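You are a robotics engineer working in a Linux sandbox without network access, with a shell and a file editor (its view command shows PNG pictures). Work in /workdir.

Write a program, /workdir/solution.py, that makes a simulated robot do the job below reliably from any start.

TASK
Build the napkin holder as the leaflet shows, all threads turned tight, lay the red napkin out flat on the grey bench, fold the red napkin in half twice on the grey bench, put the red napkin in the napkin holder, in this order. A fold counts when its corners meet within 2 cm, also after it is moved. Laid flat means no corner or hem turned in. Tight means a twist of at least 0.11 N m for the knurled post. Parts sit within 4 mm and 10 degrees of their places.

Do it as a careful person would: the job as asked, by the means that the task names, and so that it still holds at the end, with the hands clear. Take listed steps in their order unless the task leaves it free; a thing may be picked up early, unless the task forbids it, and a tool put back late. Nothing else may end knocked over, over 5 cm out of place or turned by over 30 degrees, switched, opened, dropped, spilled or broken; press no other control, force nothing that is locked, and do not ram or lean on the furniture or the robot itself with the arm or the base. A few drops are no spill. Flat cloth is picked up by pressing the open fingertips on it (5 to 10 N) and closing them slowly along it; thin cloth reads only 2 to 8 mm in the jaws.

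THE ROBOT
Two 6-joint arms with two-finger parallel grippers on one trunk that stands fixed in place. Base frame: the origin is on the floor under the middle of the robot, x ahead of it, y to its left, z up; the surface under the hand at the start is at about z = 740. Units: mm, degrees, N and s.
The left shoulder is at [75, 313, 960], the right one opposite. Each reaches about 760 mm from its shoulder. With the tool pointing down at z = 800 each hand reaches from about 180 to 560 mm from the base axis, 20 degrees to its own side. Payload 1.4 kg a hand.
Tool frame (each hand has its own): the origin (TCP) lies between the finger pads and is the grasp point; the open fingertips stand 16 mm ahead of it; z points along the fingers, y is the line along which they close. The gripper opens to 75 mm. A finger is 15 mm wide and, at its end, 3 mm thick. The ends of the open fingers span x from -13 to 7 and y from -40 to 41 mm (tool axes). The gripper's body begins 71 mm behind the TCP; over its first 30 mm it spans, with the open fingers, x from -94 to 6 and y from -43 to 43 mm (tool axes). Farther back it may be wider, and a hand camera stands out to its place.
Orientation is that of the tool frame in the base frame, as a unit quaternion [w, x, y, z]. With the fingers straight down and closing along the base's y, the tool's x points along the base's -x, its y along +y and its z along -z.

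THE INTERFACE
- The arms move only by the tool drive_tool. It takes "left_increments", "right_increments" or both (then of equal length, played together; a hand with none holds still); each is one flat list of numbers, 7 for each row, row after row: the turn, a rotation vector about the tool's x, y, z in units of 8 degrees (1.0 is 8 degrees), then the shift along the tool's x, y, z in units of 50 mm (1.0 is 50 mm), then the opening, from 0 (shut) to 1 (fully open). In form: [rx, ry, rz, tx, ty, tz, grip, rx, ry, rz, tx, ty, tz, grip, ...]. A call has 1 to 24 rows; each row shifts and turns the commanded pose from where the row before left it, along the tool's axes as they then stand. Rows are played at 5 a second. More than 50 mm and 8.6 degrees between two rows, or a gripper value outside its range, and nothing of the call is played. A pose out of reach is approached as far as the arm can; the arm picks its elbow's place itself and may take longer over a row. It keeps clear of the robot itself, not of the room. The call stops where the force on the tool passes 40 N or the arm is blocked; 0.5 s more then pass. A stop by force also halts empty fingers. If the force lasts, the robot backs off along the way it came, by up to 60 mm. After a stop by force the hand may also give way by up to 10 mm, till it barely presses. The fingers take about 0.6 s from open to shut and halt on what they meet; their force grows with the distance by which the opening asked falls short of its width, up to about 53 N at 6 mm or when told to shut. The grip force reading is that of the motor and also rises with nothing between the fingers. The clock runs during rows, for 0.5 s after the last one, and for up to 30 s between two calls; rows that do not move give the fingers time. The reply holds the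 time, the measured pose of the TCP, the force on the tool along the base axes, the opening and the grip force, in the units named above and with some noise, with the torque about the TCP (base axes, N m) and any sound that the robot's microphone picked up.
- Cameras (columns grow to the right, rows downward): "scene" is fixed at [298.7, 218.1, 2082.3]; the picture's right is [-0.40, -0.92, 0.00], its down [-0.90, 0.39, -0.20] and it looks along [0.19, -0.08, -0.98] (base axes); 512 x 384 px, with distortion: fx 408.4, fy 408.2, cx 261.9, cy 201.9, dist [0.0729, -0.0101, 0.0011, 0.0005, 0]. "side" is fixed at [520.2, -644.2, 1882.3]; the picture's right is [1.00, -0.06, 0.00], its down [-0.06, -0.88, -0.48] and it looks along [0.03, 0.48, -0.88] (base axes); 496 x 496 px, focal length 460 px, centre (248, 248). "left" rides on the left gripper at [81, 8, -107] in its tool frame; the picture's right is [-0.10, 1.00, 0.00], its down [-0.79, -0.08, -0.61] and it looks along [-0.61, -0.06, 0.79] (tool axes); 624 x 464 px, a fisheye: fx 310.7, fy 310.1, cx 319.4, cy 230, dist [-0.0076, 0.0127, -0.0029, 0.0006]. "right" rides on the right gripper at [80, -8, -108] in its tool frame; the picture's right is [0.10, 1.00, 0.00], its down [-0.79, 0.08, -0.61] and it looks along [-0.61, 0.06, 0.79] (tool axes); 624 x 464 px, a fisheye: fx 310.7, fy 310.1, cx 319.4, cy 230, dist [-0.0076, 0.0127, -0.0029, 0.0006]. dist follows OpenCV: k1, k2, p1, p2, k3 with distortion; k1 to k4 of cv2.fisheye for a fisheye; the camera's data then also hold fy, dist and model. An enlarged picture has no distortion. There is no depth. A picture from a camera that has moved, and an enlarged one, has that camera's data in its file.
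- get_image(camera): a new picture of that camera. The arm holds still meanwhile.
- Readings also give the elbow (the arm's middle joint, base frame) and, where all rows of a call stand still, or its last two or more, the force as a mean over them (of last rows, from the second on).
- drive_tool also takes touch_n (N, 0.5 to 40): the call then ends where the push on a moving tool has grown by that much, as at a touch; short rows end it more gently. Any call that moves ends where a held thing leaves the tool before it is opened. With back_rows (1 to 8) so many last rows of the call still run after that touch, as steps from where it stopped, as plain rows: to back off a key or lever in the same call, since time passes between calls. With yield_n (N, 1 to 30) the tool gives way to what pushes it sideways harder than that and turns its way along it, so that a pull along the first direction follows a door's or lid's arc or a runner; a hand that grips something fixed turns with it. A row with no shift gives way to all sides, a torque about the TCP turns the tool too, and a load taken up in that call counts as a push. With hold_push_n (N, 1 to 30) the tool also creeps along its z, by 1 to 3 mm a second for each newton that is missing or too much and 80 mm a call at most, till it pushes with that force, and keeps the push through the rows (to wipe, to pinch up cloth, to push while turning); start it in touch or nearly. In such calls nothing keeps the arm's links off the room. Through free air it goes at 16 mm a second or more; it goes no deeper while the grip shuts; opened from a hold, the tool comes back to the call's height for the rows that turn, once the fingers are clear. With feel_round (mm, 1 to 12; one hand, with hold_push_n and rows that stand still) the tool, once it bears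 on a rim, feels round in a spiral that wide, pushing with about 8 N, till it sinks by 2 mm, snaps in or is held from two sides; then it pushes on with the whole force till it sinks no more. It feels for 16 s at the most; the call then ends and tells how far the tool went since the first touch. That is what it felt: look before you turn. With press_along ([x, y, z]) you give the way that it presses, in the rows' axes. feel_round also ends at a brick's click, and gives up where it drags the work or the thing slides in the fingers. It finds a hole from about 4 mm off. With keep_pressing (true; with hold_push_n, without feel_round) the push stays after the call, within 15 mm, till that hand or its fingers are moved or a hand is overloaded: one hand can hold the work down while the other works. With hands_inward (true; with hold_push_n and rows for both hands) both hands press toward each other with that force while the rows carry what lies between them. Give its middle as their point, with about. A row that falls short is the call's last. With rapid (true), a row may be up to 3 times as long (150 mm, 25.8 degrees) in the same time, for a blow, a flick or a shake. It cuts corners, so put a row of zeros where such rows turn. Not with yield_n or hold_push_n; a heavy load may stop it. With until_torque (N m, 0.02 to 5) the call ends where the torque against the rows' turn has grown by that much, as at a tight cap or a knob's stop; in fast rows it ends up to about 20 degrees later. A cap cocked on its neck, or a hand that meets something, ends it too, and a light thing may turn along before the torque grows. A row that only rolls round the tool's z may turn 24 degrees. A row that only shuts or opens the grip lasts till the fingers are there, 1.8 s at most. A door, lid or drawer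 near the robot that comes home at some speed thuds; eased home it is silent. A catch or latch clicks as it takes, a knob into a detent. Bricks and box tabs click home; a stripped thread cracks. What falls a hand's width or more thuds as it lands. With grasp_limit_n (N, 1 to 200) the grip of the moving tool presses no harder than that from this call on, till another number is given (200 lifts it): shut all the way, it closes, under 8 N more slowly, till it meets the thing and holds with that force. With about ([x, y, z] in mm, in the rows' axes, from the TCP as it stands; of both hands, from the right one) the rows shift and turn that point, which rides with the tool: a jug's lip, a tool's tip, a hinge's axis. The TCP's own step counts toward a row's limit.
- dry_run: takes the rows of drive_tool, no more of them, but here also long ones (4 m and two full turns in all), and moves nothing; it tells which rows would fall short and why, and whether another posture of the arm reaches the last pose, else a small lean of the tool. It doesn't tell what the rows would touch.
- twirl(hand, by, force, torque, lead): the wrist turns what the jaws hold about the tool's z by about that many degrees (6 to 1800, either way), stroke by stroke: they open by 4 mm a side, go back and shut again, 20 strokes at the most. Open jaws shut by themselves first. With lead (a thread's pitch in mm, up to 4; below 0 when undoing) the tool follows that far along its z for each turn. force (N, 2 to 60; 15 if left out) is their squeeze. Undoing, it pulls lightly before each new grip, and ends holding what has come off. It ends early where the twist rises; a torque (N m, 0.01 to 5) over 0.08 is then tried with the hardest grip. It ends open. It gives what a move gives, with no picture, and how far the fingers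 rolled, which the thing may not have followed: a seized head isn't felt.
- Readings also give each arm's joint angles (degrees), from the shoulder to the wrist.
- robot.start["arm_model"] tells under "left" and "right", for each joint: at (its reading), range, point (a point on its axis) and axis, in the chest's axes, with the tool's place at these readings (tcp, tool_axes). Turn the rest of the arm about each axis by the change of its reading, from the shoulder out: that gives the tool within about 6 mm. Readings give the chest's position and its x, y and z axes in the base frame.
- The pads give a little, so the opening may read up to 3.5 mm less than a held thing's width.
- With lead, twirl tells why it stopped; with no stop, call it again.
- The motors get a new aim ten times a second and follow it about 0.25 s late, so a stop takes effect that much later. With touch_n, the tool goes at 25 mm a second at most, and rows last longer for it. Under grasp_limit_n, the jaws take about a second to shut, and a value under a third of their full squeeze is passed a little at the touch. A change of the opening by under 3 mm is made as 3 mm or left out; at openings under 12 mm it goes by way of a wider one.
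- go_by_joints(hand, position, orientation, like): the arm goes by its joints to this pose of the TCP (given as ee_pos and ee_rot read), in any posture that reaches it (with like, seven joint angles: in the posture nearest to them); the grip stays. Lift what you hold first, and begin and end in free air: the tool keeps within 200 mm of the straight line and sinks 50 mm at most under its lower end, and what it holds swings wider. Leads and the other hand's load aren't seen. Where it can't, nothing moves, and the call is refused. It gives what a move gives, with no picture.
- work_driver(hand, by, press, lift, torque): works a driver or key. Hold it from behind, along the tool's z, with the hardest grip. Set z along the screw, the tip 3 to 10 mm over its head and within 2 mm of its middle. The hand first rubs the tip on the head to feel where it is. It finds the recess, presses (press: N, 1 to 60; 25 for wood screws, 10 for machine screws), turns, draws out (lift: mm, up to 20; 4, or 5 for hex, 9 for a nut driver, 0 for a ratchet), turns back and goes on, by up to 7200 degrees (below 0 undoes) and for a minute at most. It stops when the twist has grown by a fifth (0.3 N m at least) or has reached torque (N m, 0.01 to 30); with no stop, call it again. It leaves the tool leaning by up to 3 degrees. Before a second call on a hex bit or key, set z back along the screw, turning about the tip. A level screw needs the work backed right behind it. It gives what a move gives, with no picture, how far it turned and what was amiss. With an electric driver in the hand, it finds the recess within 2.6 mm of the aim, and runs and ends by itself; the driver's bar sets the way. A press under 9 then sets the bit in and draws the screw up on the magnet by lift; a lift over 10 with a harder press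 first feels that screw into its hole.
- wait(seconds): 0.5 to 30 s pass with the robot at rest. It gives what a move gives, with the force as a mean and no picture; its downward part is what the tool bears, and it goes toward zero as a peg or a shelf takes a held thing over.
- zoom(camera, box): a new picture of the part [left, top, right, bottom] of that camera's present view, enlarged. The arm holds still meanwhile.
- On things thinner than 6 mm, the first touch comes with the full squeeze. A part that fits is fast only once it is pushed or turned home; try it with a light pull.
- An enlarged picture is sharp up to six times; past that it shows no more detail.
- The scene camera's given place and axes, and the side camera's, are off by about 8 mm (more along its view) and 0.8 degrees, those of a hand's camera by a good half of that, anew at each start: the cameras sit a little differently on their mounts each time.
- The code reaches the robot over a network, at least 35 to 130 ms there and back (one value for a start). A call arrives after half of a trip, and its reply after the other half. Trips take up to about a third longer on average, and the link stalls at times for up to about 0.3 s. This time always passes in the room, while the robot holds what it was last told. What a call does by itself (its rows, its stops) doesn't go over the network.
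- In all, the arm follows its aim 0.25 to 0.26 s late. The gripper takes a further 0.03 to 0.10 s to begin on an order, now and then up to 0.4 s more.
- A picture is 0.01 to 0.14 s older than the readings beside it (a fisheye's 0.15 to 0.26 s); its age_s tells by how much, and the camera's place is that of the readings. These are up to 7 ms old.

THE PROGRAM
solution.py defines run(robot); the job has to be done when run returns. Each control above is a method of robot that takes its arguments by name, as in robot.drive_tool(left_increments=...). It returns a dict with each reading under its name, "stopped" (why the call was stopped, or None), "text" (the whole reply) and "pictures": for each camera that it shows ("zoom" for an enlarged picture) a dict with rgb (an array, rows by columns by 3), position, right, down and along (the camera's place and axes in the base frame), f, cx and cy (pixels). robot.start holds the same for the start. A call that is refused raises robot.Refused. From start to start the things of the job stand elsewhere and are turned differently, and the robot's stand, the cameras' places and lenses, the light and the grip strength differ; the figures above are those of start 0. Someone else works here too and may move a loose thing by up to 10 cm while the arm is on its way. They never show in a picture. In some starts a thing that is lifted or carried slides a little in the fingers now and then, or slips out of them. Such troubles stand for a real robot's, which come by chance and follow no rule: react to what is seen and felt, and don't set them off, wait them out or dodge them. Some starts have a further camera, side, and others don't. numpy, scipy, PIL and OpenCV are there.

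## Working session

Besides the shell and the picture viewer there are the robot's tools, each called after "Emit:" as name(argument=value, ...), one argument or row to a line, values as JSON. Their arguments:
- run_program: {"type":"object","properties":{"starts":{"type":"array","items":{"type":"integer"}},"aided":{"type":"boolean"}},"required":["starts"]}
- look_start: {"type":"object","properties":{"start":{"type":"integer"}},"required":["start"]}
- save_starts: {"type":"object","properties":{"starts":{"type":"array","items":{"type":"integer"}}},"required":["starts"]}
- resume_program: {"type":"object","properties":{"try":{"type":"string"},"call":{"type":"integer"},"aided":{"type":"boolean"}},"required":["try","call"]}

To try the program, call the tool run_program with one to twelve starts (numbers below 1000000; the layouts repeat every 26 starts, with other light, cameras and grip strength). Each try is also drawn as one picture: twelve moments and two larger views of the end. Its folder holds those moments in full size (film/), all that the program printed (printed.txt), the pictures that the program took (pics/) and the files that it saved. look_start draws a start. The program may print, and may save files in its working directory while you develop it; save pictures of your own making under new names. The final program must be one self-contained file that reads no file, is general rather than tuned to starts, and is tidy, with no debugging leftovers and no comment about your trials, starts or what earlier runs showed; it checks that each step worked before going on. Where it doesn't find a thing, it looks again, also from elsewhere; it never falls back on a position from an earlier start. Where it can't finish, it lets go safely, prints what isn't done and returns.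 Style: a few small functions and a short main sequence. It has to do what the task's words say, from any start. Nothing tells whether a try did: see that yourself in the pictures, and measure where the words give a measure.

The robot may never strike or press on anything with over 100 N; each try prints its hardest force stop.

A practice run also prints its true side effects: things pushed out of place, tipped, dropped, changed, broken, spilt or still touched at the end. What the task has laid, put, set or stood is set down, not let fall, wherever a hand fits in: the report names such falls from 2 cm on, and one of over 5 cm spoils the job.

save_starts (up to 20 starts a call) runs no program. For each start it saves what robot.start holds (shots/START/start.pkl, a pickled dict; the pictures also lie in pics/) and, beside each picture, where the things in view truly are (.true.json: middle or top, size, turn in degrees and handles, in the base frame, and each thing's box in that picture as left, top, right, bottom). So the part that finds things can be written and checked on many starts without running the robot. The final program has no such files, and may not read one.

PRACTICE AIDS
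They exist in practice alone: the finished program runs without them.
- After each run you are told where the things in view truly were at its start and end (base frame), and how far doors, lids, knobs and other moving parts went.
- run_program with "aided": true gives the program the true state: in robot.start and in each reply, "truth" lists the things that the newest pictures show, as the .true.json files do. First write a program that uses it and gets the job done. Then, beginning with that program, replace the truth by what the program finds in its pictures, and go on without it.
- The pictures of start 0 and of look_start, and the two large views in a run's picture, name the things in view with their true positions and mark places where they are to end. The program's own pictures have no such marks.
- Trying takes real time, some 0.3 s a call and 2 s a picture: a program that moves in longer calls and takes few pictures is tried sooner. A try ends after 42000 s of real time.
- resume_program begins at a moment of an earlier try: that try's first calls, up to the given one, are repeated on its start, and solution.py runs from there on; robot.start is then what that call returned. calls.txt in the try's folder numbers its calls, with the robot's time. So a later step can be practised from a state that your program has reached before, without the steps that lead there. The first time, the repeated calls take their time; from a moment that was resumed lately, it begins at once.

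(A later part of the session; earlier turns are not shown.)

View /workdir/a.png

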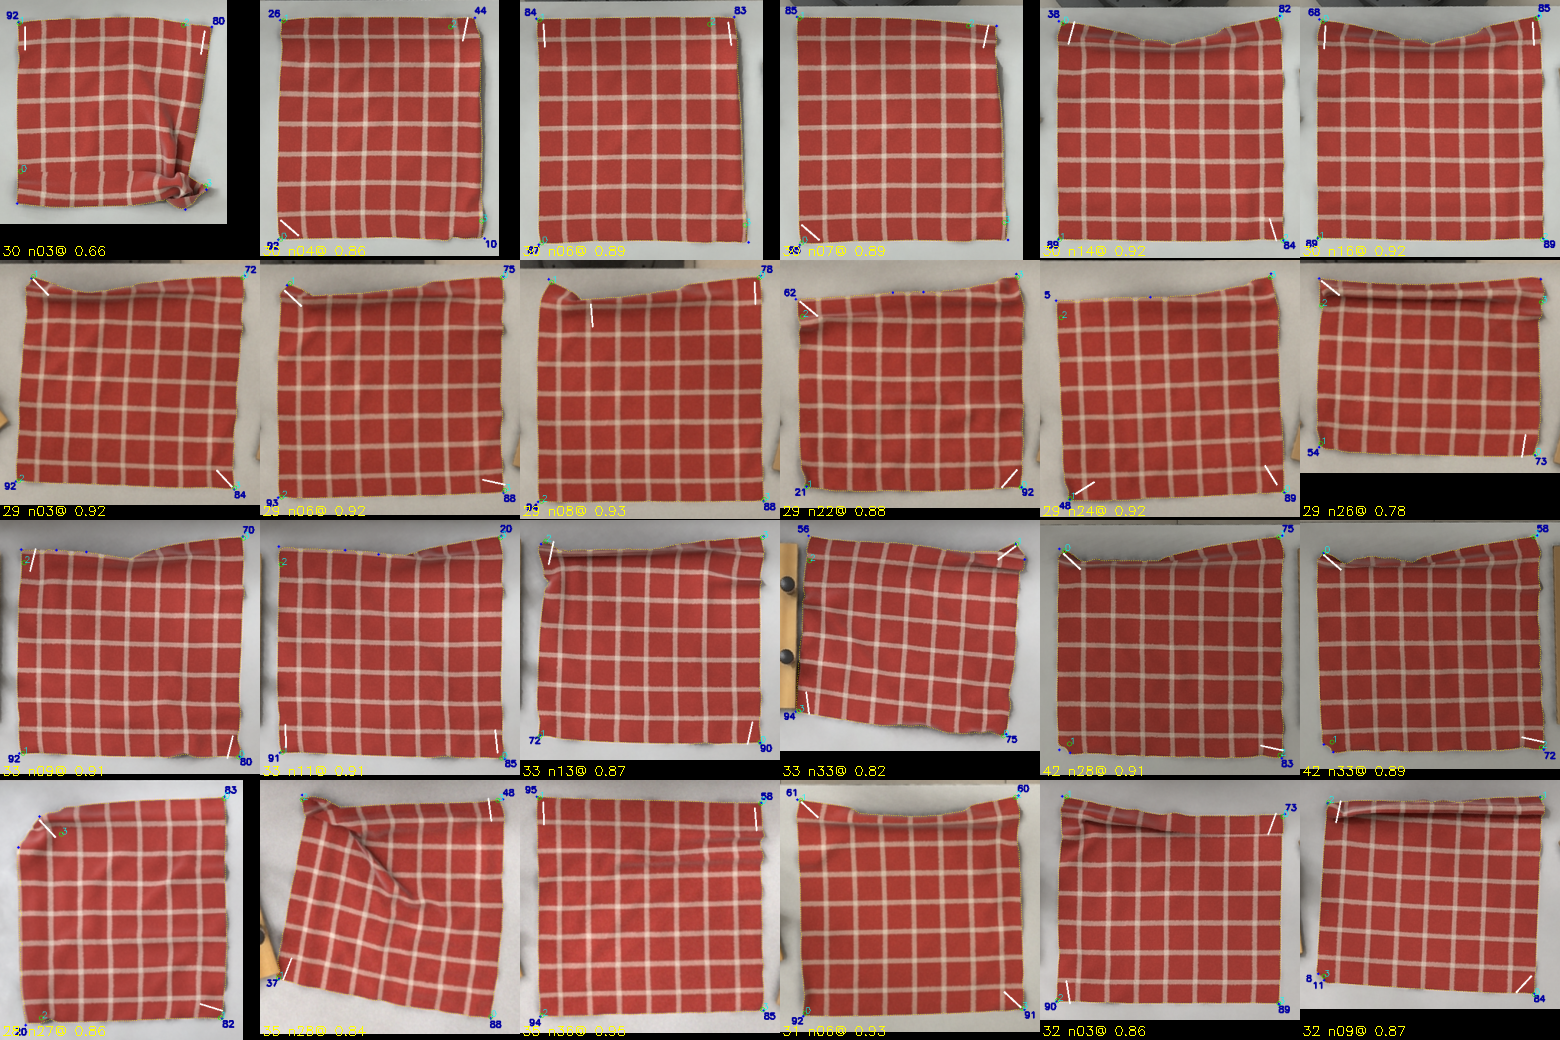

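```bash
cd /workdir/dev; grep -l "scooped" ../runs/*/log.txt | while read f; do echo $f; grep -h "scooped\|limit at" $f | cut -c1-130; done; ../py - <<'E'
from sync import *
C=light('152_start3'); room=ck('152_start3',167)
for i,(n,a,r) in enumerate(C):
    if r.get('stopped'):
        for j in range(i-2,i+4):
            n,a,r=C[j]
            if 'left_ee_pos' not in r: continue
            print(j,n,len(a.get('left_increments',[]))//7,r['time'])
            for h in room.rig.hands:
                h.update(r); print('   ',h.name,carry(h.pose,FINGERTIPS),h.pose[:3,2],h.pose[:3,0],h.force,r[h.name+'_moment'],h.width,r[h.name+'_joint angles'],room.clearance(h,[h.pose],h.width,other=False))
            print('    apart',arms_apart({h:h.pose for h in room.rig.hands}))
E
```

```text
../runs/126_start24/log.txt
   [578 stopped] stopped in row 6 (right hand): the force on the tool passed its limit at 40 N (the readings are from after the st
   scooped stopped in row 6 (right hand): the force on the tool passed  [2.4, 0.0]
   scooped None [2.1, 0.0]
   [615 stopped] stopped in row 7 (right hand): the force on the tool passed its limit at 60 N (the readings are from after the st
   scooped stopped in row 7 (right hand): the force on the tool passed  [1.9, 0.0]
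   [635 stopped] stopped in row 7 (right hand): the force on the tool passed its limit at 57 N (the readings are from after the st
   [636 stopped] stopped in row 3 (left hand): the force on the tool passed its limit at 40 N (the readings are from after the sto
   scooped stopped in row 7 (right hand): the force on the tool passed  [1.6, 0.0]
../runs/126_start9/log.txt
   scooped None [1.7, 2.2]
   [565 stopped] stopped in row 6 (right hand): the force on the tool passed its limit at 40 N (the readings are from after the st
   scooped stopped in row 6 (right hand): the force on the tool passed  [1.7, 2.2]
../runs/152_start3/log.txt
   [178 stopped] stopped in row 7 (left hand): the force on the tool passed its limit at 48 N (the readings are from after the sto
   scooped stopped in row 7 (left hand): the force on the tool passed i [1.7, 3.7]
49 drive_tool 1 307.2
    left [317.4  190.01 755.41] [ 0.43 -0.43 -0.79] [ 0.19  0.9  -0.39] [ 0.3 -2.1 -2.2] [-0.02, 0.0, 0.06] 30.3 [22.1, 13.8, 0.0, 165.2, -34.2, 76.6, -66.8] [5.6]
    right [331.12  46.1  756.43] [ 0.4   0.48 -0.78] [ 0.24 -0.88 -0.41] [-2.9 -5.3  3.1] [0.11, 0.02, 0.0] 30.3 [57.3, 34.8, 0.0, 123.1, -15.2, 95.5, -46.1] [6.43]
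    apart 31.510252862418128
50 drive_tool 1 308.1
    left [317.83 188.99 755.25] [ 0.43 -0.43 -0.79] [ 0.19  0.9  -0.39] [-1.4  2.2  4.3] [0.02, 0.07, -0.04] 30.3 [22.4, 14.1, 0.0, 165.3, -34.8, 76.8, -66.7] [5.36]
    right [332.74  46.23 756.58] [ 0.4   0.48 -0.78] [ 0.24 -0.88 -0.42] [-2.  -3.5  4.5] [0.05, 0.15, 0.05] 29.9 [57.2, 34.9, 0.0, 122.9, -15.4, 95.5, -46.1] [6.65]
    apart 31.350927806724307
51 drive_tool 10 310.0
    left [313.54 189.32 752.95] [ 0.42 -0.43 -0.8 ] [ 0.18  0.9  -0.39] [-0.2 -0.8  0.1] [0.06, 0.05, 0.04] 19.4 [22.6, 14.3, 0.0, 165.6, -34.8, 76.7, -66.2] [5.77]
    right [331.66  47.43 754.48] [ 0.4   0.49 -0.77] [ 0.24 -0.87 -0.42] [-0.3  0.6 -1.3] [0.03, -0.05, 0.04] 12.6 [57.3, 35.3, 0.0, 123.4, -16.7, 95.5, -46.0] [8.53]
    apart 31.580421178647157
52 drive_tool 4 311.5
    left [338.96 183.18 752.71] [ 0.46 -0.45 -0.77] [ 0.21  0.89 -0.39] [-1.09  0.74  6.61] [0.02, -0.01, -0.01] 1.7 [21.6, 19.2, 0.0, 162.8, -40.0, 76.3, -67.6] [9.38]
    right [340.16  55.09 750.11] [ 0.42  0.51 -0.75] [ 0.25 -0.86 -0.44] [-2.6  -2.56  8.01] [0.05, -0.01, -0.02] 3.7 [56.9, 37.5, 0.0, 122.4, -20.0, 95.3, -46.3] [6.05]
    apart 21.33971436472222
53 wait 0 312.8
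    left [338.96 183.19 752.61] [ 0.46 -0.45 -0.77] [ 0.21  0.89 -0.39] [-1.37  0.29  6.92] [0.04, -0.02, 0.01] 1.7 [21.6, 19.2, 0.0, 162.8, -40.0, 76.3, -67.6] [9.28]
    right [340.26  55.09 750.11] [ 0.42  0.51 -0.75] [ 0.25 -0.86 -0.44] [-2.29 -1.79  7.38] [0.07, 0.02, -0.03] 3.7 [56.9, 37.5, 0.0, 122.4, -20.0, 95.3, -46.3] [6.05]
    apart 21.341428210531838
54 wait 0 314.1
    left [338.96 183.19 752.61] [ 0.46 -0.45 -0.77] [ 0.21  0.89 -0.39] [-1.43  0.29  6.92] [-0.02, -0.02, 0.02] 1.7 [21.6, 19.2, 0.0, 162.8, -40.0, 76.3, -67.6] [9.28]
    right [340.36  55.09 750.11] [ 0.42  0.51 -0.75] [ 0.25 -0.86 -0.44] [-2.31 -1.42  7.21] [0.01, -0.02, 0.0] 3.7 [56.9, 37.5, 0.0, 122.4, -20.0, 95.3, -46.3] [6.05]
    apart 21.345611452481265
```

```bash
cd /workdir && wc -l src/*.py tests/hooks.py tests/full0.py && ls
```

```text
   241 src/a_geometry.py
   165 src/a_vision.py
    65 src/a_zshapes.py
   207 src/b_robot.py
   207 src/c_plan.py
   206 src/d_survey.py
   330 src/e_parts.py
   660 src/f_assemble.py
   150 src/g_cloth.py
   354 src/h_handling.py
   295 src/i_napkin.py
    59 tests/hooks.py
    25 tests/full0.py
  2964 total
a.png
b.png
build.py
cache
ck.txt
dev
hot.sh
old
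pics
py
runs
shots
solution.py
src
src_bak_0830
src_bak_1130
src_bak_lap
st.sh
start0
tests
```

```bash
cd /workdir && cat src/h_handling.py
```

```text
# ---------------------------------------------------------------- carrying the napkin
# Pinches hold the ends of a ridge. A ridge's pose has y along the ridge and x toward the cloth that trails.

PINCH_OPENING = 42.0
HEM_INSET, SIDE_INSET = 7.0 + PINCH_OPENING / 2, 11.0  # from the hems to the middle of a pinch, along and across its closing way
PLEAT, JAM = 1.1, 4.5  # closer jaws hold no pleat, and wider ones have jammed on a pleat with a flat top
LEANS = np.arange(0, 101, 2.5)

# Where a ridge goes as the hanging cloth is pulled out: back and up from its last place, and the fingers' lean toward the cloth.
# It waits at the hang, goes through the swing at a stop per row, and slowly through the touchdown. Then the jaws open by `parting`.
# `rise` gives the shares of the way to the hang that are gone at half height, at full height, and later.
Pull = collections.namedtuple("Pull", "hang swing touchdown parting rise", defaults=[(0.2, 0.4, 0.7)])
HEM_PULL = Pull([(359, 355, 40), (359, 335, 40)], [(231, 297, 36), (124, 202, 25), (39, 91, 12)], [(-10, 44, 7), (-20, 29, 5), (-10, 10, 3), (0, 2, 0)], 55)
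ROUGH_PULL = Pull([(290, 372, 0), (290, 352, 0)], [(175, 325, 0), (80, 240, -5), (22, 130, -12), (5, 50, -15)], [(0, 13, -15)], 55)
FOLD_PULL = Pull([(245, 208, 22), (245, 188, 22)], [(165, 168, 22), (100, 100, 24), (58, 46, 27)], [(28, 17, 30), (0, 10, 30)], 18)
STOW_PULL = Pull([(180, 228, 18), (180, 190, 18)], [(120, 165, 18), (66, 100, 18), (32, 46, 20)], [(12, 17, 20), (0, 8, 20)], 18, (0.05, 0.15, 0.6))


def within_reach(hand, tools, most=14.0, slack=5.0):
    """The tool poses, leaning outward about the fingertips as far as the reach needs, by `most` from one to the next."""
    tips = tools[:, :3, 3] + tools[:, :3, :3] @ FINGERTIPS
    axes = unit(np.cross((tips - shoulder(hand.side)) * [1, 1, 0], Z))

    def leant(leans):
        turns = Rotation.from_rotvec((axes * leans[..., None]).reshape(-1, 3), degrees=True).as_matrix()
        out = np.tile(tools, (len(leans), 1, 1, 1))
        out[..., :3, :3] = turns.reshape(len(leans), -1, 3, 3) @ tools[:, :3, :3]
        out[..., :3, 3] = tips - out[..., :3, :3] @ FINGERTIPS
        return out

    room = hand.slack(leant(LEANS[:, None]))
    need = LEANS[np.argmax(room >= np.minimum(slack, room.max(0)), 0)]
    order = np.arange(len(need))
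    return leant((need - most * np.abs(order[:, None] - order)).max(1)[None])[0], need


def sweep(rig, stops, step=30.0, **options):
    """Move hands together through poses, given as equally long lists."""
    paths = {hand: [] for hand in stops}
    last = {hand: hand.aim for hand in stops}
    for goals in zip(*stops.values()):
        count = max(len(hand.line(goal, step, last[hand])) for hand, goal in zip(stops, goals))
        for hand, goal in zip(stops, goals):
            paths[hand] += [(blend(last[hand], goal, (i + 1) / count), hand.opening) for i in range(count)]
            last[hand] = goal
    return rig.drive(paths, **options)


def bench_room(room, points, overhang=0.0):
    """How far points of the bench top are from its edges and from the things on it."""
    edges = (BENCH_SIZE / 2 + overhang - np.abs(carry(inv(room.bench), points)[..., :2])).min(-1)
    things = room.clutter + [Block(room.holder, (HOLDER_HALF, HOLDER_HALF, 99)), Block(room.board, (*BOARD_HALF, 99))]
    return np.min([edges] + [block.distance(points) for block in things], 0)


def free_place(room, size, yaw, wanted, overhang=0.0):
    """A place for a rectangle of cloth, clear of other things and near a wanted point."""
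    spots = carry(turn(Z, yaw), box(*(np.linspace(-s / 2, s / 2, 11) for s in size), (0,)))
    middles = box(np.arange(300, 620, 10), np.arange(-200, 240, 10), (CLOTH_Z,))
    margins = bench_room(room, middles[:, None] + spots, overhang).min(1)
    scores = np.minimum(margins, 18 + margins / 10) - norm((middles[:, :2] - wanted) * [0.15, 0.05])
    return flat_pose(*middles[scores.argmax(), :2], yaw, CLOTH_Z)


# `skew` is that of the cloth there, to the ridge. An exact pinch is aimed by the hand's camera, and an even one has to draw in both sides alike.
# At a brim the fingers lean outward with their straight sides to the cloth, so as to take nothing but the lower layer's hem.
Pinch = collections.namedtuple("Pinch", "place closing cost skew exact even opening press brim leans",
                               defaults=(0.0, 0.0, True, False, PINCH_OPENING, 12.0, False, (0, 10, 20, 27, 38)))


class Carry:
    """A way for the hands to take the napkin by a ridge and bring that through `stops`. `pinches` gives the choices for each of its ends."""

    roll = 0.0  # the fingers' lean toward the cloth as they take it

    def __init__(self, room, pinches, inward, widest=0.0):
        self.room, self.grips, self.cost = room, {}, np.inf
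        places = np.array([choices[0].place for choices in pinches])
        if len(places) == 2:
            inward = square_to(places[1] - places[0]) * np.sign(square_to(places[1] - places[0]) @ inward)
        self.start = flat_pose(*places.mean(0), heading(inward), level(room, places.mean(0)))
        self.span = self.width = norm(places[-1] - places[0])
        self.widest = max(widest, self.span) * (len(places) - 1)
        self.pinches = {np.sign(square_to(inward) @ (choices[0].place - places.mean(0))): choices for choices in pinches}
        self.shifts = dict.fromkeys(room.rig.hands, 0.0)

    def tools(self, hand, sign, pinch, grip, span):
        righting = swivel(Z, -pinch.skew * np.clip(np.arange(len(self.stops) - 1) / 2, 0, 1))
        tools, leans = within_reach(hand, moved(self.stops[1:] @ shift(y=sign * span / 2) @ righting @ grip, self.shifts[hand]))
        return np.r_[[self.start @ shift(y=sign * self.span / 2) @ turn(Y, -self.roll) @ grip], tools], leans

    def ways(self, hand, sign, most=9):
        """The cheapest ways in which a hand can carry one end: (cost, tool poses, pinch, grip)."""
        found, outward = [], sign * self.start[:3, 1]
        options = [(pinch.cost + (lean / 13) ** 2, pinch, flat_pose(*pinch.place, heading(pinch.closing), level(self.room, pinch.place) + abs(lean) / 10)
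                    @ turn(X, lean) @ turn(Z, yaw) @ DOWN @ pose(-FINGERTIPS))
                   for pinch in self.pinches[sign] for lean in {*pinch.leans, *np.negative(pinch.leans)} for yaw in (90, -90)]
        options = [(cost + max(0, 280 - self.span) * max(0, 0.45 + outward @ tool[:3, 2]) / 4 * abs(sign), pinch, tool)
                   for cost, pinch, tool in options if not pinch.brim or (outward @ tool[:3, [0, 2]]).max() < 0]
        for cost, pinch, tool in sorted(options, key=lambda option: option[0]):
            if len(found) < most and hand.slack(tool) > 2.5:
                grip = inv(self.start @ shift(y=sign * self.span / 2)) @ tool
                tools, leans = (np.concatenate(part) for part in zip(*[self.tools(hand, sign, pinch, grip, span) for span in {self.span, self.widest}]))
                margin = hand.slack(tools).min()
                if margin > 1:
                    margin = min(margin, self.room.clearance(hand, moved(tools, (8 + self.roll / 3) * Z), pinch.opening, other=False)[0],
                                 self.room.clearance(hand, moved(tools[1:], 8 * Z), self.parting, other=False).min())
                if margin > 1:
                    found.append((cost + leans.max() / 6 + leans[-1] / 4 + 2 * max(0, 5 - margin), tools, pinch, grip))
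        return found

    def plan(self, hand=None):
        """Choose the grips, for both hands or for the given one; the cost stays infinite where there are none."""
        hands = [hand] if hand else self.room.rig.hands
        signs = [0] if hand else [hand.side * np.sign(self.stops[:, 1, 1].sum()) for hand in hands]
        for ways in sorted(itertools.product(*map(self.ways, hands, signs)), key=lambda ways: sum(way[0] for way in ways)):
            cost = sum(way[0] for way in ways)
            if cost < self.cost and len(ways) == 2:
                gap = min(arms_apart(dict(zip(hands, tools))) for tools in zip(ways[0][1], ways[1][1]))
                cost += np.inf if gap < 6 else max(0, 20 - gap) / 3
            if cost < self.cost:
                self.cost, self.grips = cost, {hand: (sign, *way[2:]) for hand, sign, way in zip(hands, signs, ways)}
        return self

    def turned(self, way):
        """Where a direction of the napkin points after the move."""
        return turn(Z, heading(self.stops[-1, :3, 1]) - heading(self.start[:3, 1]))[:2, :2] @ way

    def paths(self, first, last=None):
        return {hand: self.tools(hand, *grip, self.width)[0][first:last] for hand, grip in self.grips.items()}

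    def approach(self, cloth, openings):
        """Bring the hands over their places, and see that the napkin still lies there."""
        require(self.grips, "the hands cannot reach the napkin")
        for hand, path in self.paths(0, 1).items():
            travel(self.room, hand, moved(backed(path[0], 25), 25 * Z), openings[hand])
        require(lies_still(self.room, cloth), "the napkin has been moved")


class Drape(Carry):
    """Pinch the napkin, lift it till it hangs, and pull it out on the bench. As the jaws open, the trailing finger stands still."""

    def __init__(self, room, pinches, inward, end, pull, widest=0.0):
        super().__init__(room, pinches, inward, widest)
        self.end, self.pull, self.parting = end, pull, pull.parting
        back, height, lean = pull.hang[0]
        lift = [blend(self.start, end @ shift(back), share) @ shift(z=z) @ turn(Y, -share * lean)
                for share, z in zip((0, 0, *pull.rise, 1), (0, 50, 0.55 * height, *[height + 25] * 3))]
        lay = [end @ shift(x, 0, z) @ turn(Y, -lean) for x, z, lean in pull.hang + pull.swing + pull.touchdown]
        self.stops = np.array(lift + lay + [lay[-1] @ shift(-pull.parting / 2, 0, z) for z in (0, 50)])

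    def held(self):
        return all(hand.width > PLEAT for hand in self.grips)

    def take(self, cloth):
        """Returns by how much the hands' own cameras corrected their places, or nothing if a hand has no hold."""
        return take_pleats(self.room.rig, cloth, {hand: (path[0], self.grips[hand][1]) for hand, path in self.paths(0, 1).items()})

    def through(self, first, last, step):
        """Go through stops; where the robot halts on the way, go on from the next one."""
        hand = next(iter(self.grips))
        for _ in range(3):
            if not sweep(self.room.rig, self.paths(first, last), step):
                break
            path = self.paths(first, last)[hand]
            first += min(len(path) - 1, norm(path[:, :3, 3] - at(hand.pose)).argmin() + 1)

    def play(self, cloth):
        rig, landing = self.room.rig, 8 + len(self.pull.swing)
        self.approach(cloth, {hand: grip[1].opening for hand, grip in self.grips.items()})
        shifts = self.take(cloth)
        require(shifts, "a pinch did not take")
        self.shifts = shifts
        self.through(1, 6, 40)
        if self.widest > self.span and self.held():
            self.stretch()
        self.through(6, 7, 30)
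        rig.update(rig.robot.wait(seconds=1.0))
        watch_hang(self)
        self.through(7, 8, 15)
        rig.drive({hand: [(tool, 0) for tool in path] for hand, path in self.paths(8, landing).items()}, rapid=True)
        self.land(landing)
        print("   down", [hand.width for hand in self.grips])
        watch_down(self)
        self.leave()

    def land(self, first):
        self.through(first, -2, 14)

    def stretch(self):
        """Move the hands apart till the soft arms begin to lag, as the cloth between them comes taut."""
        left, right = self.room.rig.hands
        lags = [norm(at(left.aim) - at(right.aim)) - norm(at(left.pose) - at(right.pose))]
        while self.width < self.widest and self.held() and lags[-1] < min(lags) + 7:
            self.width = min(self.width + 12, self.widest)
            sweep(self.room.rig, self.paths(5, 6))
            lags.append(norm(at(left.aim) - at(right.aim)) - norm(at(left.pose) - at(right.pose)))
        self.width -= max(0, lags[-1] - min(lags) - 5)

    def leave(self):
        rig, paths, shares = self.room.rig, self.paths(-3), np.linspace(0, 1, 2 + self.parting // 15)[1:]
        opening = {hand: [(blend(*path[:2], share), share * self.parting) for share in shares] for hand, path in paths.items()}
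        rising = {hand: [(blend(*path[1:], share), self.parting) for share in (0, 0.4, 1)] for hand, path in paths.items()}
        if rig.drive({hand: opening[hand] + rising[hand] for hand in paths}):
            rig.drive({hand: rising[hand][:1] * 3 + rising[hand] for hand in paths})
        rig.drive({hand: [(path[-1], max(self.parting, PINCH_OPENING))] * 2 for hand, path in paths.items()})


class Tweak(Drape):
    """Pinch a pleat beside the crease of the folded napkin, and let it go again. That draws the upper layer in farther than the lower one."""

    def __init__(self, room, pinch):
        Carry.__init__(self, room, [[pinch]], pinch.closing)
        self.parting = 24
        self.stops = np.array([self.start @ shift(x, 0, z) for x, z in ((0, 0), (-4, 4), (-4 - self.parting / 2, 4), (-4 - self.parting / 2, 50))])

    def play(self, cloth):
        self.approach(cloth, {hand: grip[1].opening for hand, grip in self.grips.items()})
        self.shifts = self.take(cloth)
        require(self.shifts, "a pinch did not take")
        self.through(1, 2, 10)
        self.leave()


class Scoop(Drape):
    """Take a folded napkin by its last fold: the lower finger skims the bench and gets under the fold as the jaws shut."""

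    roll = 28.0
    bite = ((-8, 30), (-2, 26), (4, 20), (8, 14), (10, 0), (10, 0), (10, 0))  # the lower fingertip's way from the fold, and the opening

    def take(self, cloth):
        rig, paths, shifts = self.room.rig, self.paths(0, 1), dict.fromkeys(self.grips, np.zeros(3))

        def tool(hand, ahead, opening, rise):
            return moved(paths[hand][0], self.start[:3, :3] @ (ahead * X + turn(Y, -self.roll)[:3, 0] * max(opening, 3) / 2 + rise * Z) + shifts[hand])

        sweep(rig, {hand: [tool(hand, *self.bite[0], 8)] for hand in paths}, 20)
        rig.settle({hand: tool(hand, *self.bite[0], 8) for hand in paths}, 2.0, 1)
        shifts = {hand: seen_shift(hand, cloth, self.grips[hand][1].place, shifts[hand]) for hand in paths}
        rig.settle({hand: tool(hand, *self.bite[0], 4) for hand in paths}, 1.3, 3)
        lags = {hand: at(hand.aim) - at(tool(hand, *self.bite[0], 4)) for hand in paths}
        watch_pinch(rig, 'before')
        steps = [(*self.bite[0], rise, force) for rise, force in ((2, 0), (0, 0), (-1, 1.5), (-1, 3))] + [(*step, -1, 3) for step in self.bite[1:]]
        rows = {hand: [(hand.pushing(moved(tool(hand, ahead, opening, rise), lags[hand]), -force * Z, FINGERTIPS), opening) for ahead, opening, rise, force in steps] for hand in paths}
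        stop = rig.drive(rows)
        if stop:
            rig.drive({hand: rows[hand][-4:] for hand in paths})
        wait_for_squeeze(rig, paths)
        print("   scooped", stop and stop[:60], [hand.width for hand in paths])
        watch_pinch(rig, 'shut')
        self.shifts, bites = shifts, {hand: [moved(hand.pose, 4 * Z)] for hand in paths}
        if self.held():
            self.through(1, 2, 25)
        if not self.held():
            sweep(rig, bites, 15)
        return shifts if self.held() else {}


class Slide(Carry):
    """Press a fingertip of each hand on the napkin at two spots, and move these on the bench: both by a motion, or apart till they are `widest`."""

    parting = 0

    def __init__(self, room, spots, motion=np.eye(4), widest=0.0):
        along = unit(spots[1] - spots[0])
        super().__init__(room, [[Pinch(spot, turn(Z, by)[:2, :2] @ along, opening=0) for by in (0, 30, 60, 90, 120, 150)] for spot in spots], square_to(along), widest)
        shares = np.linspace(0, 1, 2 + int(apart(self.start, motion @ self.start)[1] / 5))
        self.stops = np.array([blend(self.start, motion @ self.start, share) for share in shares])

    def play(self, cloth):
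        rig, paths = self.room.rig, self.paths(0)
        self.approach(cloth, dict.fromkeys(paths, 0))
        for width in np.arange(self.widest, self.span, -8)[::-1]:
            self.width = width
            paths = {hand: [*paths[hand], *path] for hand, path in self.paths(-1).items()}
        sweep(rig, {hand: [moved(path[0], 6 * Z)] for hand, path in paths.items()}, 20)
        rig.settle({hand: moved(path[0], 6 * Z) for hand, path in paths.items()}, 2.0, 1)
        steps = [(0, 3, 0), (0, 0, 0), (0, 0, 2), (0, 0, 4), *((i, 0, 6) for i in range(len(paths[rig.left]))), (-1, 0, 6)]
        rig.drive({hand: [(hand.pushing(moved(path[i], rise * Z), -force * Z, FINGERTIPS), 0) for i, rise, force in steps] for hand, path in paths.items()})
        sweep(rig, {hand: [moved(hand.pose, rise * Z) for rise in (0, 10, 50)] for hand in paths}, 20)


def watch_hang(drape):
    pass


def watch_down(drape):
    pass


def take_pleats(rig, cloth, targets):
    """Pinch, and pinch anew where the jaws are empty, jammed, or off the middle that they are to hold; returns the corrections of all hands, or of none."""
    shifts, drawn = {hand: np.zeros(3) for hand in targets}, dict.fromkeys(targets, 0.0)
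    for tilt in (1.5, 3.0, 0.0, 1.5):
        tools = {hand: moved(tool @ pose(FINGERTIPS) @ turn(X, tilt * np.sign(tool[:2, 1] @ pinch.closing) * (not pinch.even)) @ pose(-FINGERTIPS), 4 * Z)
                 for hand, (tool, pinch) in targets.items()}
        sweep(rig, {hand: [moved(tool, shifts[hand])] for hand, tool in tools.items()}, 20)
        rig.settle({hand: moved(tool, shifts[hand]) for hand, tool in tools.items()}, 2.0, 1)
        for hand, (tool, pinch) in targets.items():
            if pinch.exact and not drawn[hand]:
                shifts[hand] = seen_shift(hand, cloth, pinch.place, shifts[hand])
        if any(hand.slack(moved(tool, shifts[hand])) < 0 for hand, tool in tools.items()):
            break
        rig.settle({hand: moved(tool, shifts[hand]) for hand, tool in tools.items()}, 1.3, 3)
        openings = {hand: hand.opening for hand in targets}
        watch_pinch(rig, 'before')
        press_and_close(rig, {hand: pinch for hand, (_, pinch) in targets.items()})
        print("   pinched", tilt, [(hand.name, hand.width) for hand in tools])
        watch_pinch(rig, 'shut')
        for hand, (_, pinch) in list(targets.items()):
            miss = 0.0
            if pinch.even and hand.width > PLEAT:
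                drawn[hand] += (openings[hand] - 14) / 2
                miss, openings[hand] = off_middle(hand, cloth, pinch, drawn[hand] + 5), 32
                shifts[hand] = shifts[hand] - np.r_[miss * pinch.closing, 0]
                print("   after", hand.name, round(miss, 1))
            if hand.width > PLEAT and (not pinch.even or abs(miss) < 5.5 and hand.width < JAM):
                shifts[hand] = shifts[hand] + np.r_[miss * pinch.closing, 0]
                del targets[hand], openings[hand]
        if not targets:
            return shifts
        let_go(rig, openings, 6)
    return {}


def watch_pinch(rig, name):
    pass


def press_and_close(rig, pinches):
    """Press the open fingertips on the cloth and close them slowly, with a jiggle that keeps the joints from sticking."""
    rests = {hand: moved(hand.aim, -6 * Z) for hand in pinches}

    def pressed(hand, width, share=1.0, jiggle=0.0):
        return hand.pushing(rests[hand], -share * pinches[hand].press * Z, FINGERTIPS) @ shift(jiggle), width

    rig.drive({hand: [pressed(hand, hand.opening, share) for share in (0, 0.3, 0.6, 1, 1)] for hand in pinches})
    if rig.drive({hand: [pressed(hand, width, 1, 0.6 * (i % 2)) for i, width in enumerate([*np.arange(hand.opening, 11, -5)[1:], 0, 0])] for hand in pinches}):
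        rig.drive({hand: [pressed(hand, hand.width)] * 2 + [pressed(hand, 0)] * 3 for hand in pinches})
    sweep(rig, {hand: [rest] for hand, rest in rests.items()}, 15)
    wait_for_squeeze(rig, pinches)


def wait_for_squeeze(rig, hands):
    for _ in range(8):
        if any(hand.squeeze < 25 and hand.width > PLEAT for hand in hands):
            rig.update(rig.robot.wait(seconds=0.7))


def let_go(rig, openings, height):
    rig.drive({hand: [(backed(hand.aim, by), width) for by, width in ((6, hand.opening), (6, opening), (6, opening), (height, opening))]
               for hand, opening in openings.items()})
```

```bash
cd /workdir && cat src/i_napkin.py
```

```text
# ---------------------------------------------------------------- spreading and folding the napkin

def tip_pinches(cloth, tip, inward, neat):
    """The ways to pinch at a tip of the outline, for a ridge that has the cloth on its inward side."""
    pinches = []
    if tip.true > 0.4:
        hem, side = sorted(tip.ways, key=lambda way: way @ inward)
        skew = wrap(heading(side) - heading(inward))
        pinches += [Pinch(tip.place + SIDE_INSET * hem + HEM_INSET * side, turn(Z, by)[:2, :2] @ side, abs(by) / 2, skew) for by in (0, 12, -12)]
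    spots = tip.place + box(range(-50, 51, 3), range(-50, 51, 3), (0,))[:, :2]
    for by in () if neat else (0, 30, -30, 60, -60, 90):
        closing = turn(Z, by)[:2, :2] @ inward
        depth = np.minimum(*(cloth.read(cloth.depth, spots + s * PINCH_OPENING / 2 * closing) for s in (1, -1)))
        misses = norm(spots - tip.place) + 50 * np.maximum(0, 10 - depth)
        pinches.append(Pinch(spots[misses.argmin()], closing, abs(by) / 8 + misses.min() / 4, exact=False))
    return sorted(pinches, key=lambda pinch: pinch.cost)


def hem_points(cloth, corner):
    """Places on the hems that run straight from a true corner, as far as the cloth lies flat there; given as tips."""
    for way, inward in (corner.ways, corner.ways[::-1]):
        place = corner.place + 50 * way
        for gone in range(75, 351, 25):
            last, place = place, cloth.edge(place + 25 * way, -inward)
            if norm(place - last) > 26.5 or cloth.squareness(norm(cloth.plan.points[..., :2] - last - 25 * inward) < 45, way) < 0.4:
                break
            way = unit(way + unit(place - last))
            inward = square_to(way) * np.sign(square_to(way) @ inward)
            if gone >= 125:
                yield Tip(place, np.array([-way, inward]), 90, 0.41)


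def holds(room, cloth):
    """Pairs of tips by which to lift the napkin, with their promise: true corners, a hem between them, a wide span, and the near side, which hung lowest."""
    on_hems = [(tip, point) for tip in cloth.tips if tip.true > 0.4 for point in hem_points(cloth, tip)]
    for a, b in [*itertools.combinations(cloth.tips, 2), *on_hems]:
        span, along = norm(b.place - a.place), unit(b.place - a.place)
        inward = square_to(along) * np.sign((cloth.centre - a.place) @ square_to(along))
        beyond = max(cloth.read(cloth.depth, np.linspace(a.place, b.place, 20)))
        hem = max(tip.true * (max(tip.ways @ way) > 0.97) for tip, way in ((a, along), (b, -along))) * (beyond < 20)
        far = min(a.place[0], b.place[0]) - cloth.outline[:, 0].min()
        if 120 < span < NAPKIN + 25:
            offsets = cloth.plan.points[..., :2] - a.place
            hem += max(0, cloth.squareness((np.abs(offsets @ inward - 30) < 40) & (np.abs(offsets @ along - span / 2) < span / 2), along)) / 2
            yield 100 * (a.true + b.true) + 70 * hem + 0.4 * span - beyond - 0.3 * (a.angle + b.angle + far) + 10 * room.whims(()), a, b, inward


def plan_spread(room, cloth, may_finish):
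    """The most promising lift. Held by two true corners, the napkin is pulled toward the robot and should come to lie flat.
    Else it is pulled away, which leaves the corners that hung lowest near at hand."""
    yaw, depth = heading(room.bench[:, 0]), NAPKIN - HEM_INSET - PINCH_OPENING / 2
    toward = free_place(room, (NAPKIN, NAPKIN), yaw, (410, 20)) @ shift(NAPKIN / 2 - depth)
    away = free_place(room, (230, NAPKIN + 50), yaw + 180, (415, 30)) @ shift(-115)
    best = (-np.inf, None)
    for promise, a, b, inward in sorted(holds(room, cloth), key=lambda hold: -hold[0])[:40]:
        for neat in (True, False)[not (may_finish and min(a.true, b.true) > 0.42 and inward[0] > 0):]:
            if promise + 100 * neat - 15 > best[0]:
                pinches = [tip_pinches(cloth, tip, inward, neat) for tip in (a, b)]
                way = (inward, toward, HEM_PULL) if neat else (-inward * np.sign(inward[0]), away, ROUGH_PULL)
                drape = Drape(room, pinches, *way, NAPKIN + 5).plan()
                print("   hold", a.place.round(), b.place.round(), round(a.true, 2), round(b.true, 2), round(promise), round(heading(inward)), neat, drape.cost)
                best = max(best, (promise + 100 * neat - drape.cost, drape), key=lambda choice: choice[0])
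    for tip in sorted(cloth.tips, key=lambda tip: tip.angle - 100 * tip.true + 10 * room.whims(())):
        for hand in room.rig.hands if best[1] is None else ():
            drape = Drape(room, [tip_pinches(cloth, tip, unit(cloth.centre - tip.place), False)], -X[:2], away, ROUGH_PULL).plan(hand)
            best = max(best, (-drape.cost, drape), key=lambda choice: choice[0])
    require(best[1], "no part of the napkin is within reach")
    return best[1]


def plan_smoothing(room, cloth):
    """Pull apart the ends of the shorter diagonal of a nearly flat napkin, if that falls short."""
    frame = cloth.rectangle()[0]
    diagonals = [cloth.outline[[reach.argmin(), reach.argmax()]] for reach in (cloth.outline @ (frame[:2, 0] + s * frame[:2, 1]) for s in (1, -1))]
    for a, b in sorted(diagonals, key=lambda ends: norm(ends[1] - ends[0])):
        if 440 < norm(b - a) < DIAGONAL - 6:
            slide = Slide(room, np.array([a, b]) + np.outer((22, -22), unit(b - a)), widest=DIAGONAL - 38).plan()
            if slide.grips:
                return slide
    return None


def is_flat(cloth, leeway=0.0):
    """Whether the napkin lies flat with no corner or hem turned in."""
    corners = np.array([tip.place for tip in cloth.tips if tip.true > 0.2 * 0.5 ** leeway])
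    if len(corners) != 4 or cloth.share < 0.95 - leeway / 300:
        return False
    hems = np.linspace(corners, np.roll(corners, 1, 0), 24)
    return norm(hems[-1] - hems[0]).min() > NAPKIN - 15 - leeway and norm(hems[..., None, :] - cloth.outline).min(-1).max() < 12 + leeway


def middle_pinches(cloth, across, insets, aside=0.0):
    """Pinches just inside the edges that lie in a direction and against it, on the napkin's middle line or `aside` farther from the robot."""
    across, middle, half = cloth.side(across)
    along, steps, pinches, stripes = square_to(across) * np.sign(square_to(across)[0]), np.arange(-225, 226), [], []
    for outward, inset in zip((across, -across), insets):
        edge = middle + half * outward
        covered = cloth.read(cloth.mask, strip(edge, along, steps, np.arange(15, 45, 3)[:, None] * -outward)).mean(1)
        place = cloth.edge(edge + along * (covered @ steps / covered.sum() + aside), outward) - inset * outward
        pinches.append(place)
        stripes.append(stripe_wave(cloth.read(cloth.red, strip(place, along, steps[150:300], np.arange(8, 24, 2)[:, None] * -outward)), steps[150:300]))
    askew = wave_shift(stripes[0] / stripes[1]) / 2
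    return [Pinch(place + by * along, along, even=True) for place, by in zip(pinches, (askew, -askew))]


def fold_drape(room, pinches, places):
    """Lift the napkin by its middle line, so that the halves hang side by side, and pull them out together near one of the places."""
    for wanted in places:
        middle = free_place(room, (NAPKIN / 2, norm(pinches[0].place - pinches[1].place) + 55), heading(room.bench[:, 0]), wanted)
        drape = Drape(room, [[pinch] for pinch in pinches], middle[:2, 0], middle @ shift(PINCH_OPENING / 2 - NAPKIN / 4), FOLD_PULL).plan()
        if drape.grips:
            break
    return drape


def plan_first_fold(room, cloth):
    expect(cloth.share > 0.9, "the napkin does not lie flat")
    return fold_drape(room, middle_pinches(cloth, Y[:2], (SIDE_INSET, SIDE_INSET)), ((390, 10), (450, 10)))


def plan_tweak(room, cloth, opened, inset=28, opening=36, press=9):
    opened, middle, half = cloth.side(opened)
    pinch = Pinch(cloth.edge(middle - half * opened, -opened) + inset * opened, opened, opening=opening, press=press)
    return min((Tweak(room, pinch).plan(hand) for hand in room.rig.hands), key=lambda tweak: tweak.cost)


def second_drape(room, brim, closed):
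    pinches = brim._replace(opening=48, press=9, brim=True, leans=(20, 27)), closed._replace(opening=48, press=9)
    return fold_drape(room, pinches, ((400, 110), (390, 10), (450, 10)))


def plan_turn(room, cloth, opened):
    """Turn the once folded napkin on the bench, so that both hands reach the middle of its long edges. `opened` points to its open edge."""
    check_first_fold(cloth, opened)
    opened, middle, _ = cloth.side(opened)
    start, best = flat_pose(*middle, heading(opened), CLOTH_Z), (np.inf, None)
    for by, aside in itertools.product((100, -100, 112, -112), (5, 35)):
        end = free_place(room, (NAPKIN / 2, NAPKIN), heading(-room.bench[:, 0]) + by, (400, aside), 45)
        fold = second_drape(room, *(Pinch(carry(end, (x, 0, 0))[:2], end[:2, 1]) for x in (NAPKIN / 4 - 6, 10 - NAPKIN / 4)))
        if fold.cost < best[0]:
            slide = Slide(room, carry(start, np.outer((1, -1), (np.sign(by) * 65, 85, 0)))[:, :2], end @ inv(start)).plan()
            print("   turn", by, at(end), slide.cost, fold.cost)
            best = min(best, (slide.cost / 2 + fold.cost + 2 * room.whims(()), slide), key=lambda choice: choice[0])
    require(best[1], "the folded napkin cannot be turned")
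    return best[1]


def plan_second_fold(room, cloth, opened):
    check_first_fold(cloth, opened)
    return second_drape(room, *middle_pinches(cloth, opened, (10, 14)))


def check_first_fold(cloth, opened):
    expect(np.all(np.abs(cloth.rectangle()[1] - (NAPKIN / 2 + 5, NAPKIN)) < 14), "the first fold is not even")


def check_second_fold(cloth, inward, opened):
    expect(np.all(np.abs(cloth.rectangle()[1] - NAPKIN / 2 - 4) < 12), "the second fold is not even")


def crease_pinches(cloth, inward, opened):
    """At both ends of the second fold, from which the napkin lies `inward`."""
    (inward, middle, length), (opened, _, half), pinches = cloth.side(inward), cloth.side(opened), []
    for outward, inset in ((opened, 9), (-opened, 16)):
        corner = middle - length * inward + half * outward
        crease, edge = cloth.edge(corner - 25 * outward, -inward), cloth.edge(corner + 30 * inward, outward)
        pinches.append(Pinch(crease + ((edge - crease) @ outward - inset) * outward, -inward, opening=30))
    return pinches


def stow_scoop(room, pinches):
    """Lift the folded napkin by its second fold, and pull it out in the holder."""
    best = (np.inf, None)
    for yaw, by, back in itertools.product((0, 90, 180, 270), (0, 8, -8), (72, 62)):
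        end = room.holder @ turn(Z, yaw + by) @ shift(-back, 0, HOLDER_TOP + 2)
        if end[0, 0] > 0.6:
            scoop = Scoop(room, [[pinch] for pinch in pinches], -pinches[0].closing, end, STOW_PULL).plan()
            best = min(best, (scoop.cost + abs(by) / 2 - back, scoop), key=lambda choice: choice[0])
    return best[1]


def central(room, holder):
    """From 0 to 3, how well both hands can lay the napkin in the holder at this pose."""
    x, y, yaw = *at(holder)[:2], (heading(holder[:3, 0]) + 62) % 90 - 45
    return np.clip(min(43 - abs(x - 468), y + 255 - 8 * room.mishaps, 2 * (25 - abs(yaw))) // 8 + 10, 0, 12) / 4


def plan_stow(room, cloth, inward, opened):
    """Where the hands do not both reach into the holder, that is first drawn nearer."""
    check_second_fold(cloth, inward, opened)
    pinches = crease_pinches(cloth, inward, opened)
    scoop = stow_scoop(room, pinches)
    if not scoop:
        move_holder(room, cloth, central)
        scoop = stow_scoop(room, pinches)
    require(scoop, "the hands cannot bring the napkin to the holder")
    return scoop


def move_holder(room, cloth, rating):
    """Drag the holder, keeping it clear of the napkin."""
    frame, size = cloth.rectangle()
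    room.heap = [Block(frame, (*size / 2, 0), 30)]
    try:
        drag_holder(room, rating)
    finally:
        room.heap = []


# ---------------------------------------------------------------- the job

def let_go_and_look(room):
    """After a mishap with the napkin: leave it, and see where the holder and the board stand."""
    let_go(room.rig, dict.fromkeys(room.rig.hands, PINCH_OPENING), 30)
    relocate_boards(room)


def make(room, what, plan, *ways):
    """Look at the napkin, plan a move, make it and return it; after a mishap, begin again with the look."""
    def step():
        cloth = find_napkin(room)
        move = plan(room, cloth, *ways)
        move.play(cloth)
        return move
    return persist(room, what, step, lambda: let_go_and_look(room), 4)


def spread(room):
    """Lift the napkin and pull it out, and smooth what is nearly flat, till it lies flat."""
    moves = ""  # so far: r for a rough pull, h for a pull by a hem, s for a smoothing, d for a drag of the holder

    def step():
        nonlocal moves
        cloth = find_napkin(room)
        if is_flat(cloth, np.clip(moves.count("h") - 3, 0, 6)):
            return True
        on_holder = within(np.pad(cloth.outline, [(0, 0), (0, 1)]), room.holder, HOLDER_HALF).any()
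        if lane(room, room.holder) < LANE - 40 and not on_holder and moves.count("d") < 2:
            moves += "d"
            return move_holder(room, cloth, roomy)
        lays = moves.rpartition("r")[2].count("h")
        slide = moves.endswith(("h", "hs")) and cloth.share > 0.7 and plan_smoothing(room, cloth)
        move = slide or plan_spread(room, cloth, lays == 0 or lays < 3 and cloth.share > 0.8)
        moves += "s" if slide else "h" if move.pull is HEM_PULL else "r"
        move.play(cloth)
        room.mishaps //= 2
    persist(room, "lay the napkin out flat", step, lambda: let_go_and_look(room), 12)


def fold_and_stow(room):
    """Each move is planned from a look that checks the move before."""
    opened = -make(room, "fold the napkin", plan_first_fold).end[:2, 0]
    opened = make(room, "turn the napkin", plan_turn, opened).turned(opened)
    fold = make(room, "fold the napkin again", plan_second_fold, opened)
    scoop = make(room, "put the napkin in the holder", plan_stow, fold.end[:2, 0], fold.turned(opened))
    cloth = find_napkin(room)
    check_second_fold(cloth, scoop.end[:2, 0], scoop.turned(fold.turned(opened)))
    expect(within(np.pad(cloth.outline, [(0, 0), (0, 1)]), room.holder, HOLDER_HALF).all(), "the napkin hangs out of the holder")


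def serve_napkin(room, rounds=6):
    """A napkin that has come to lie badly is spread and folded afresh."""
    room.heap = []
    for _ in range(rounds):
        try:
            spread(room)
            return fold_and_stow(room)
        except Failed as failure:
            print(f"Beginning again with the napkin: {failure}.")
    raise Failed("the napkin is not lying folded in the holder")


def clear_hands(room):
    """Set down what the hands still hold, and move them out of the way."""
    for hand in room.rig.hands:
        with contextlib.suppress(Failed):
            if hand.part:
                put_down(room, hand)
        with contextlib.suppress(Failed):
            park(room, hand)


def run(robot):
    room, left = Room(robot), "building the holder, and laying out, folding and stowing the napkin"
    try:
        survey(room)
        build_holder(room)
        left = "laying out, folding and stowing the napkin"
        serve_napkin(room)
        print("Done: the folded napkin lies in the finished holder.")
    except (Failed, robot.Refused) as failure:
        print(f"Not done: {left} ({failure}).")
    clear_hands(room)
```

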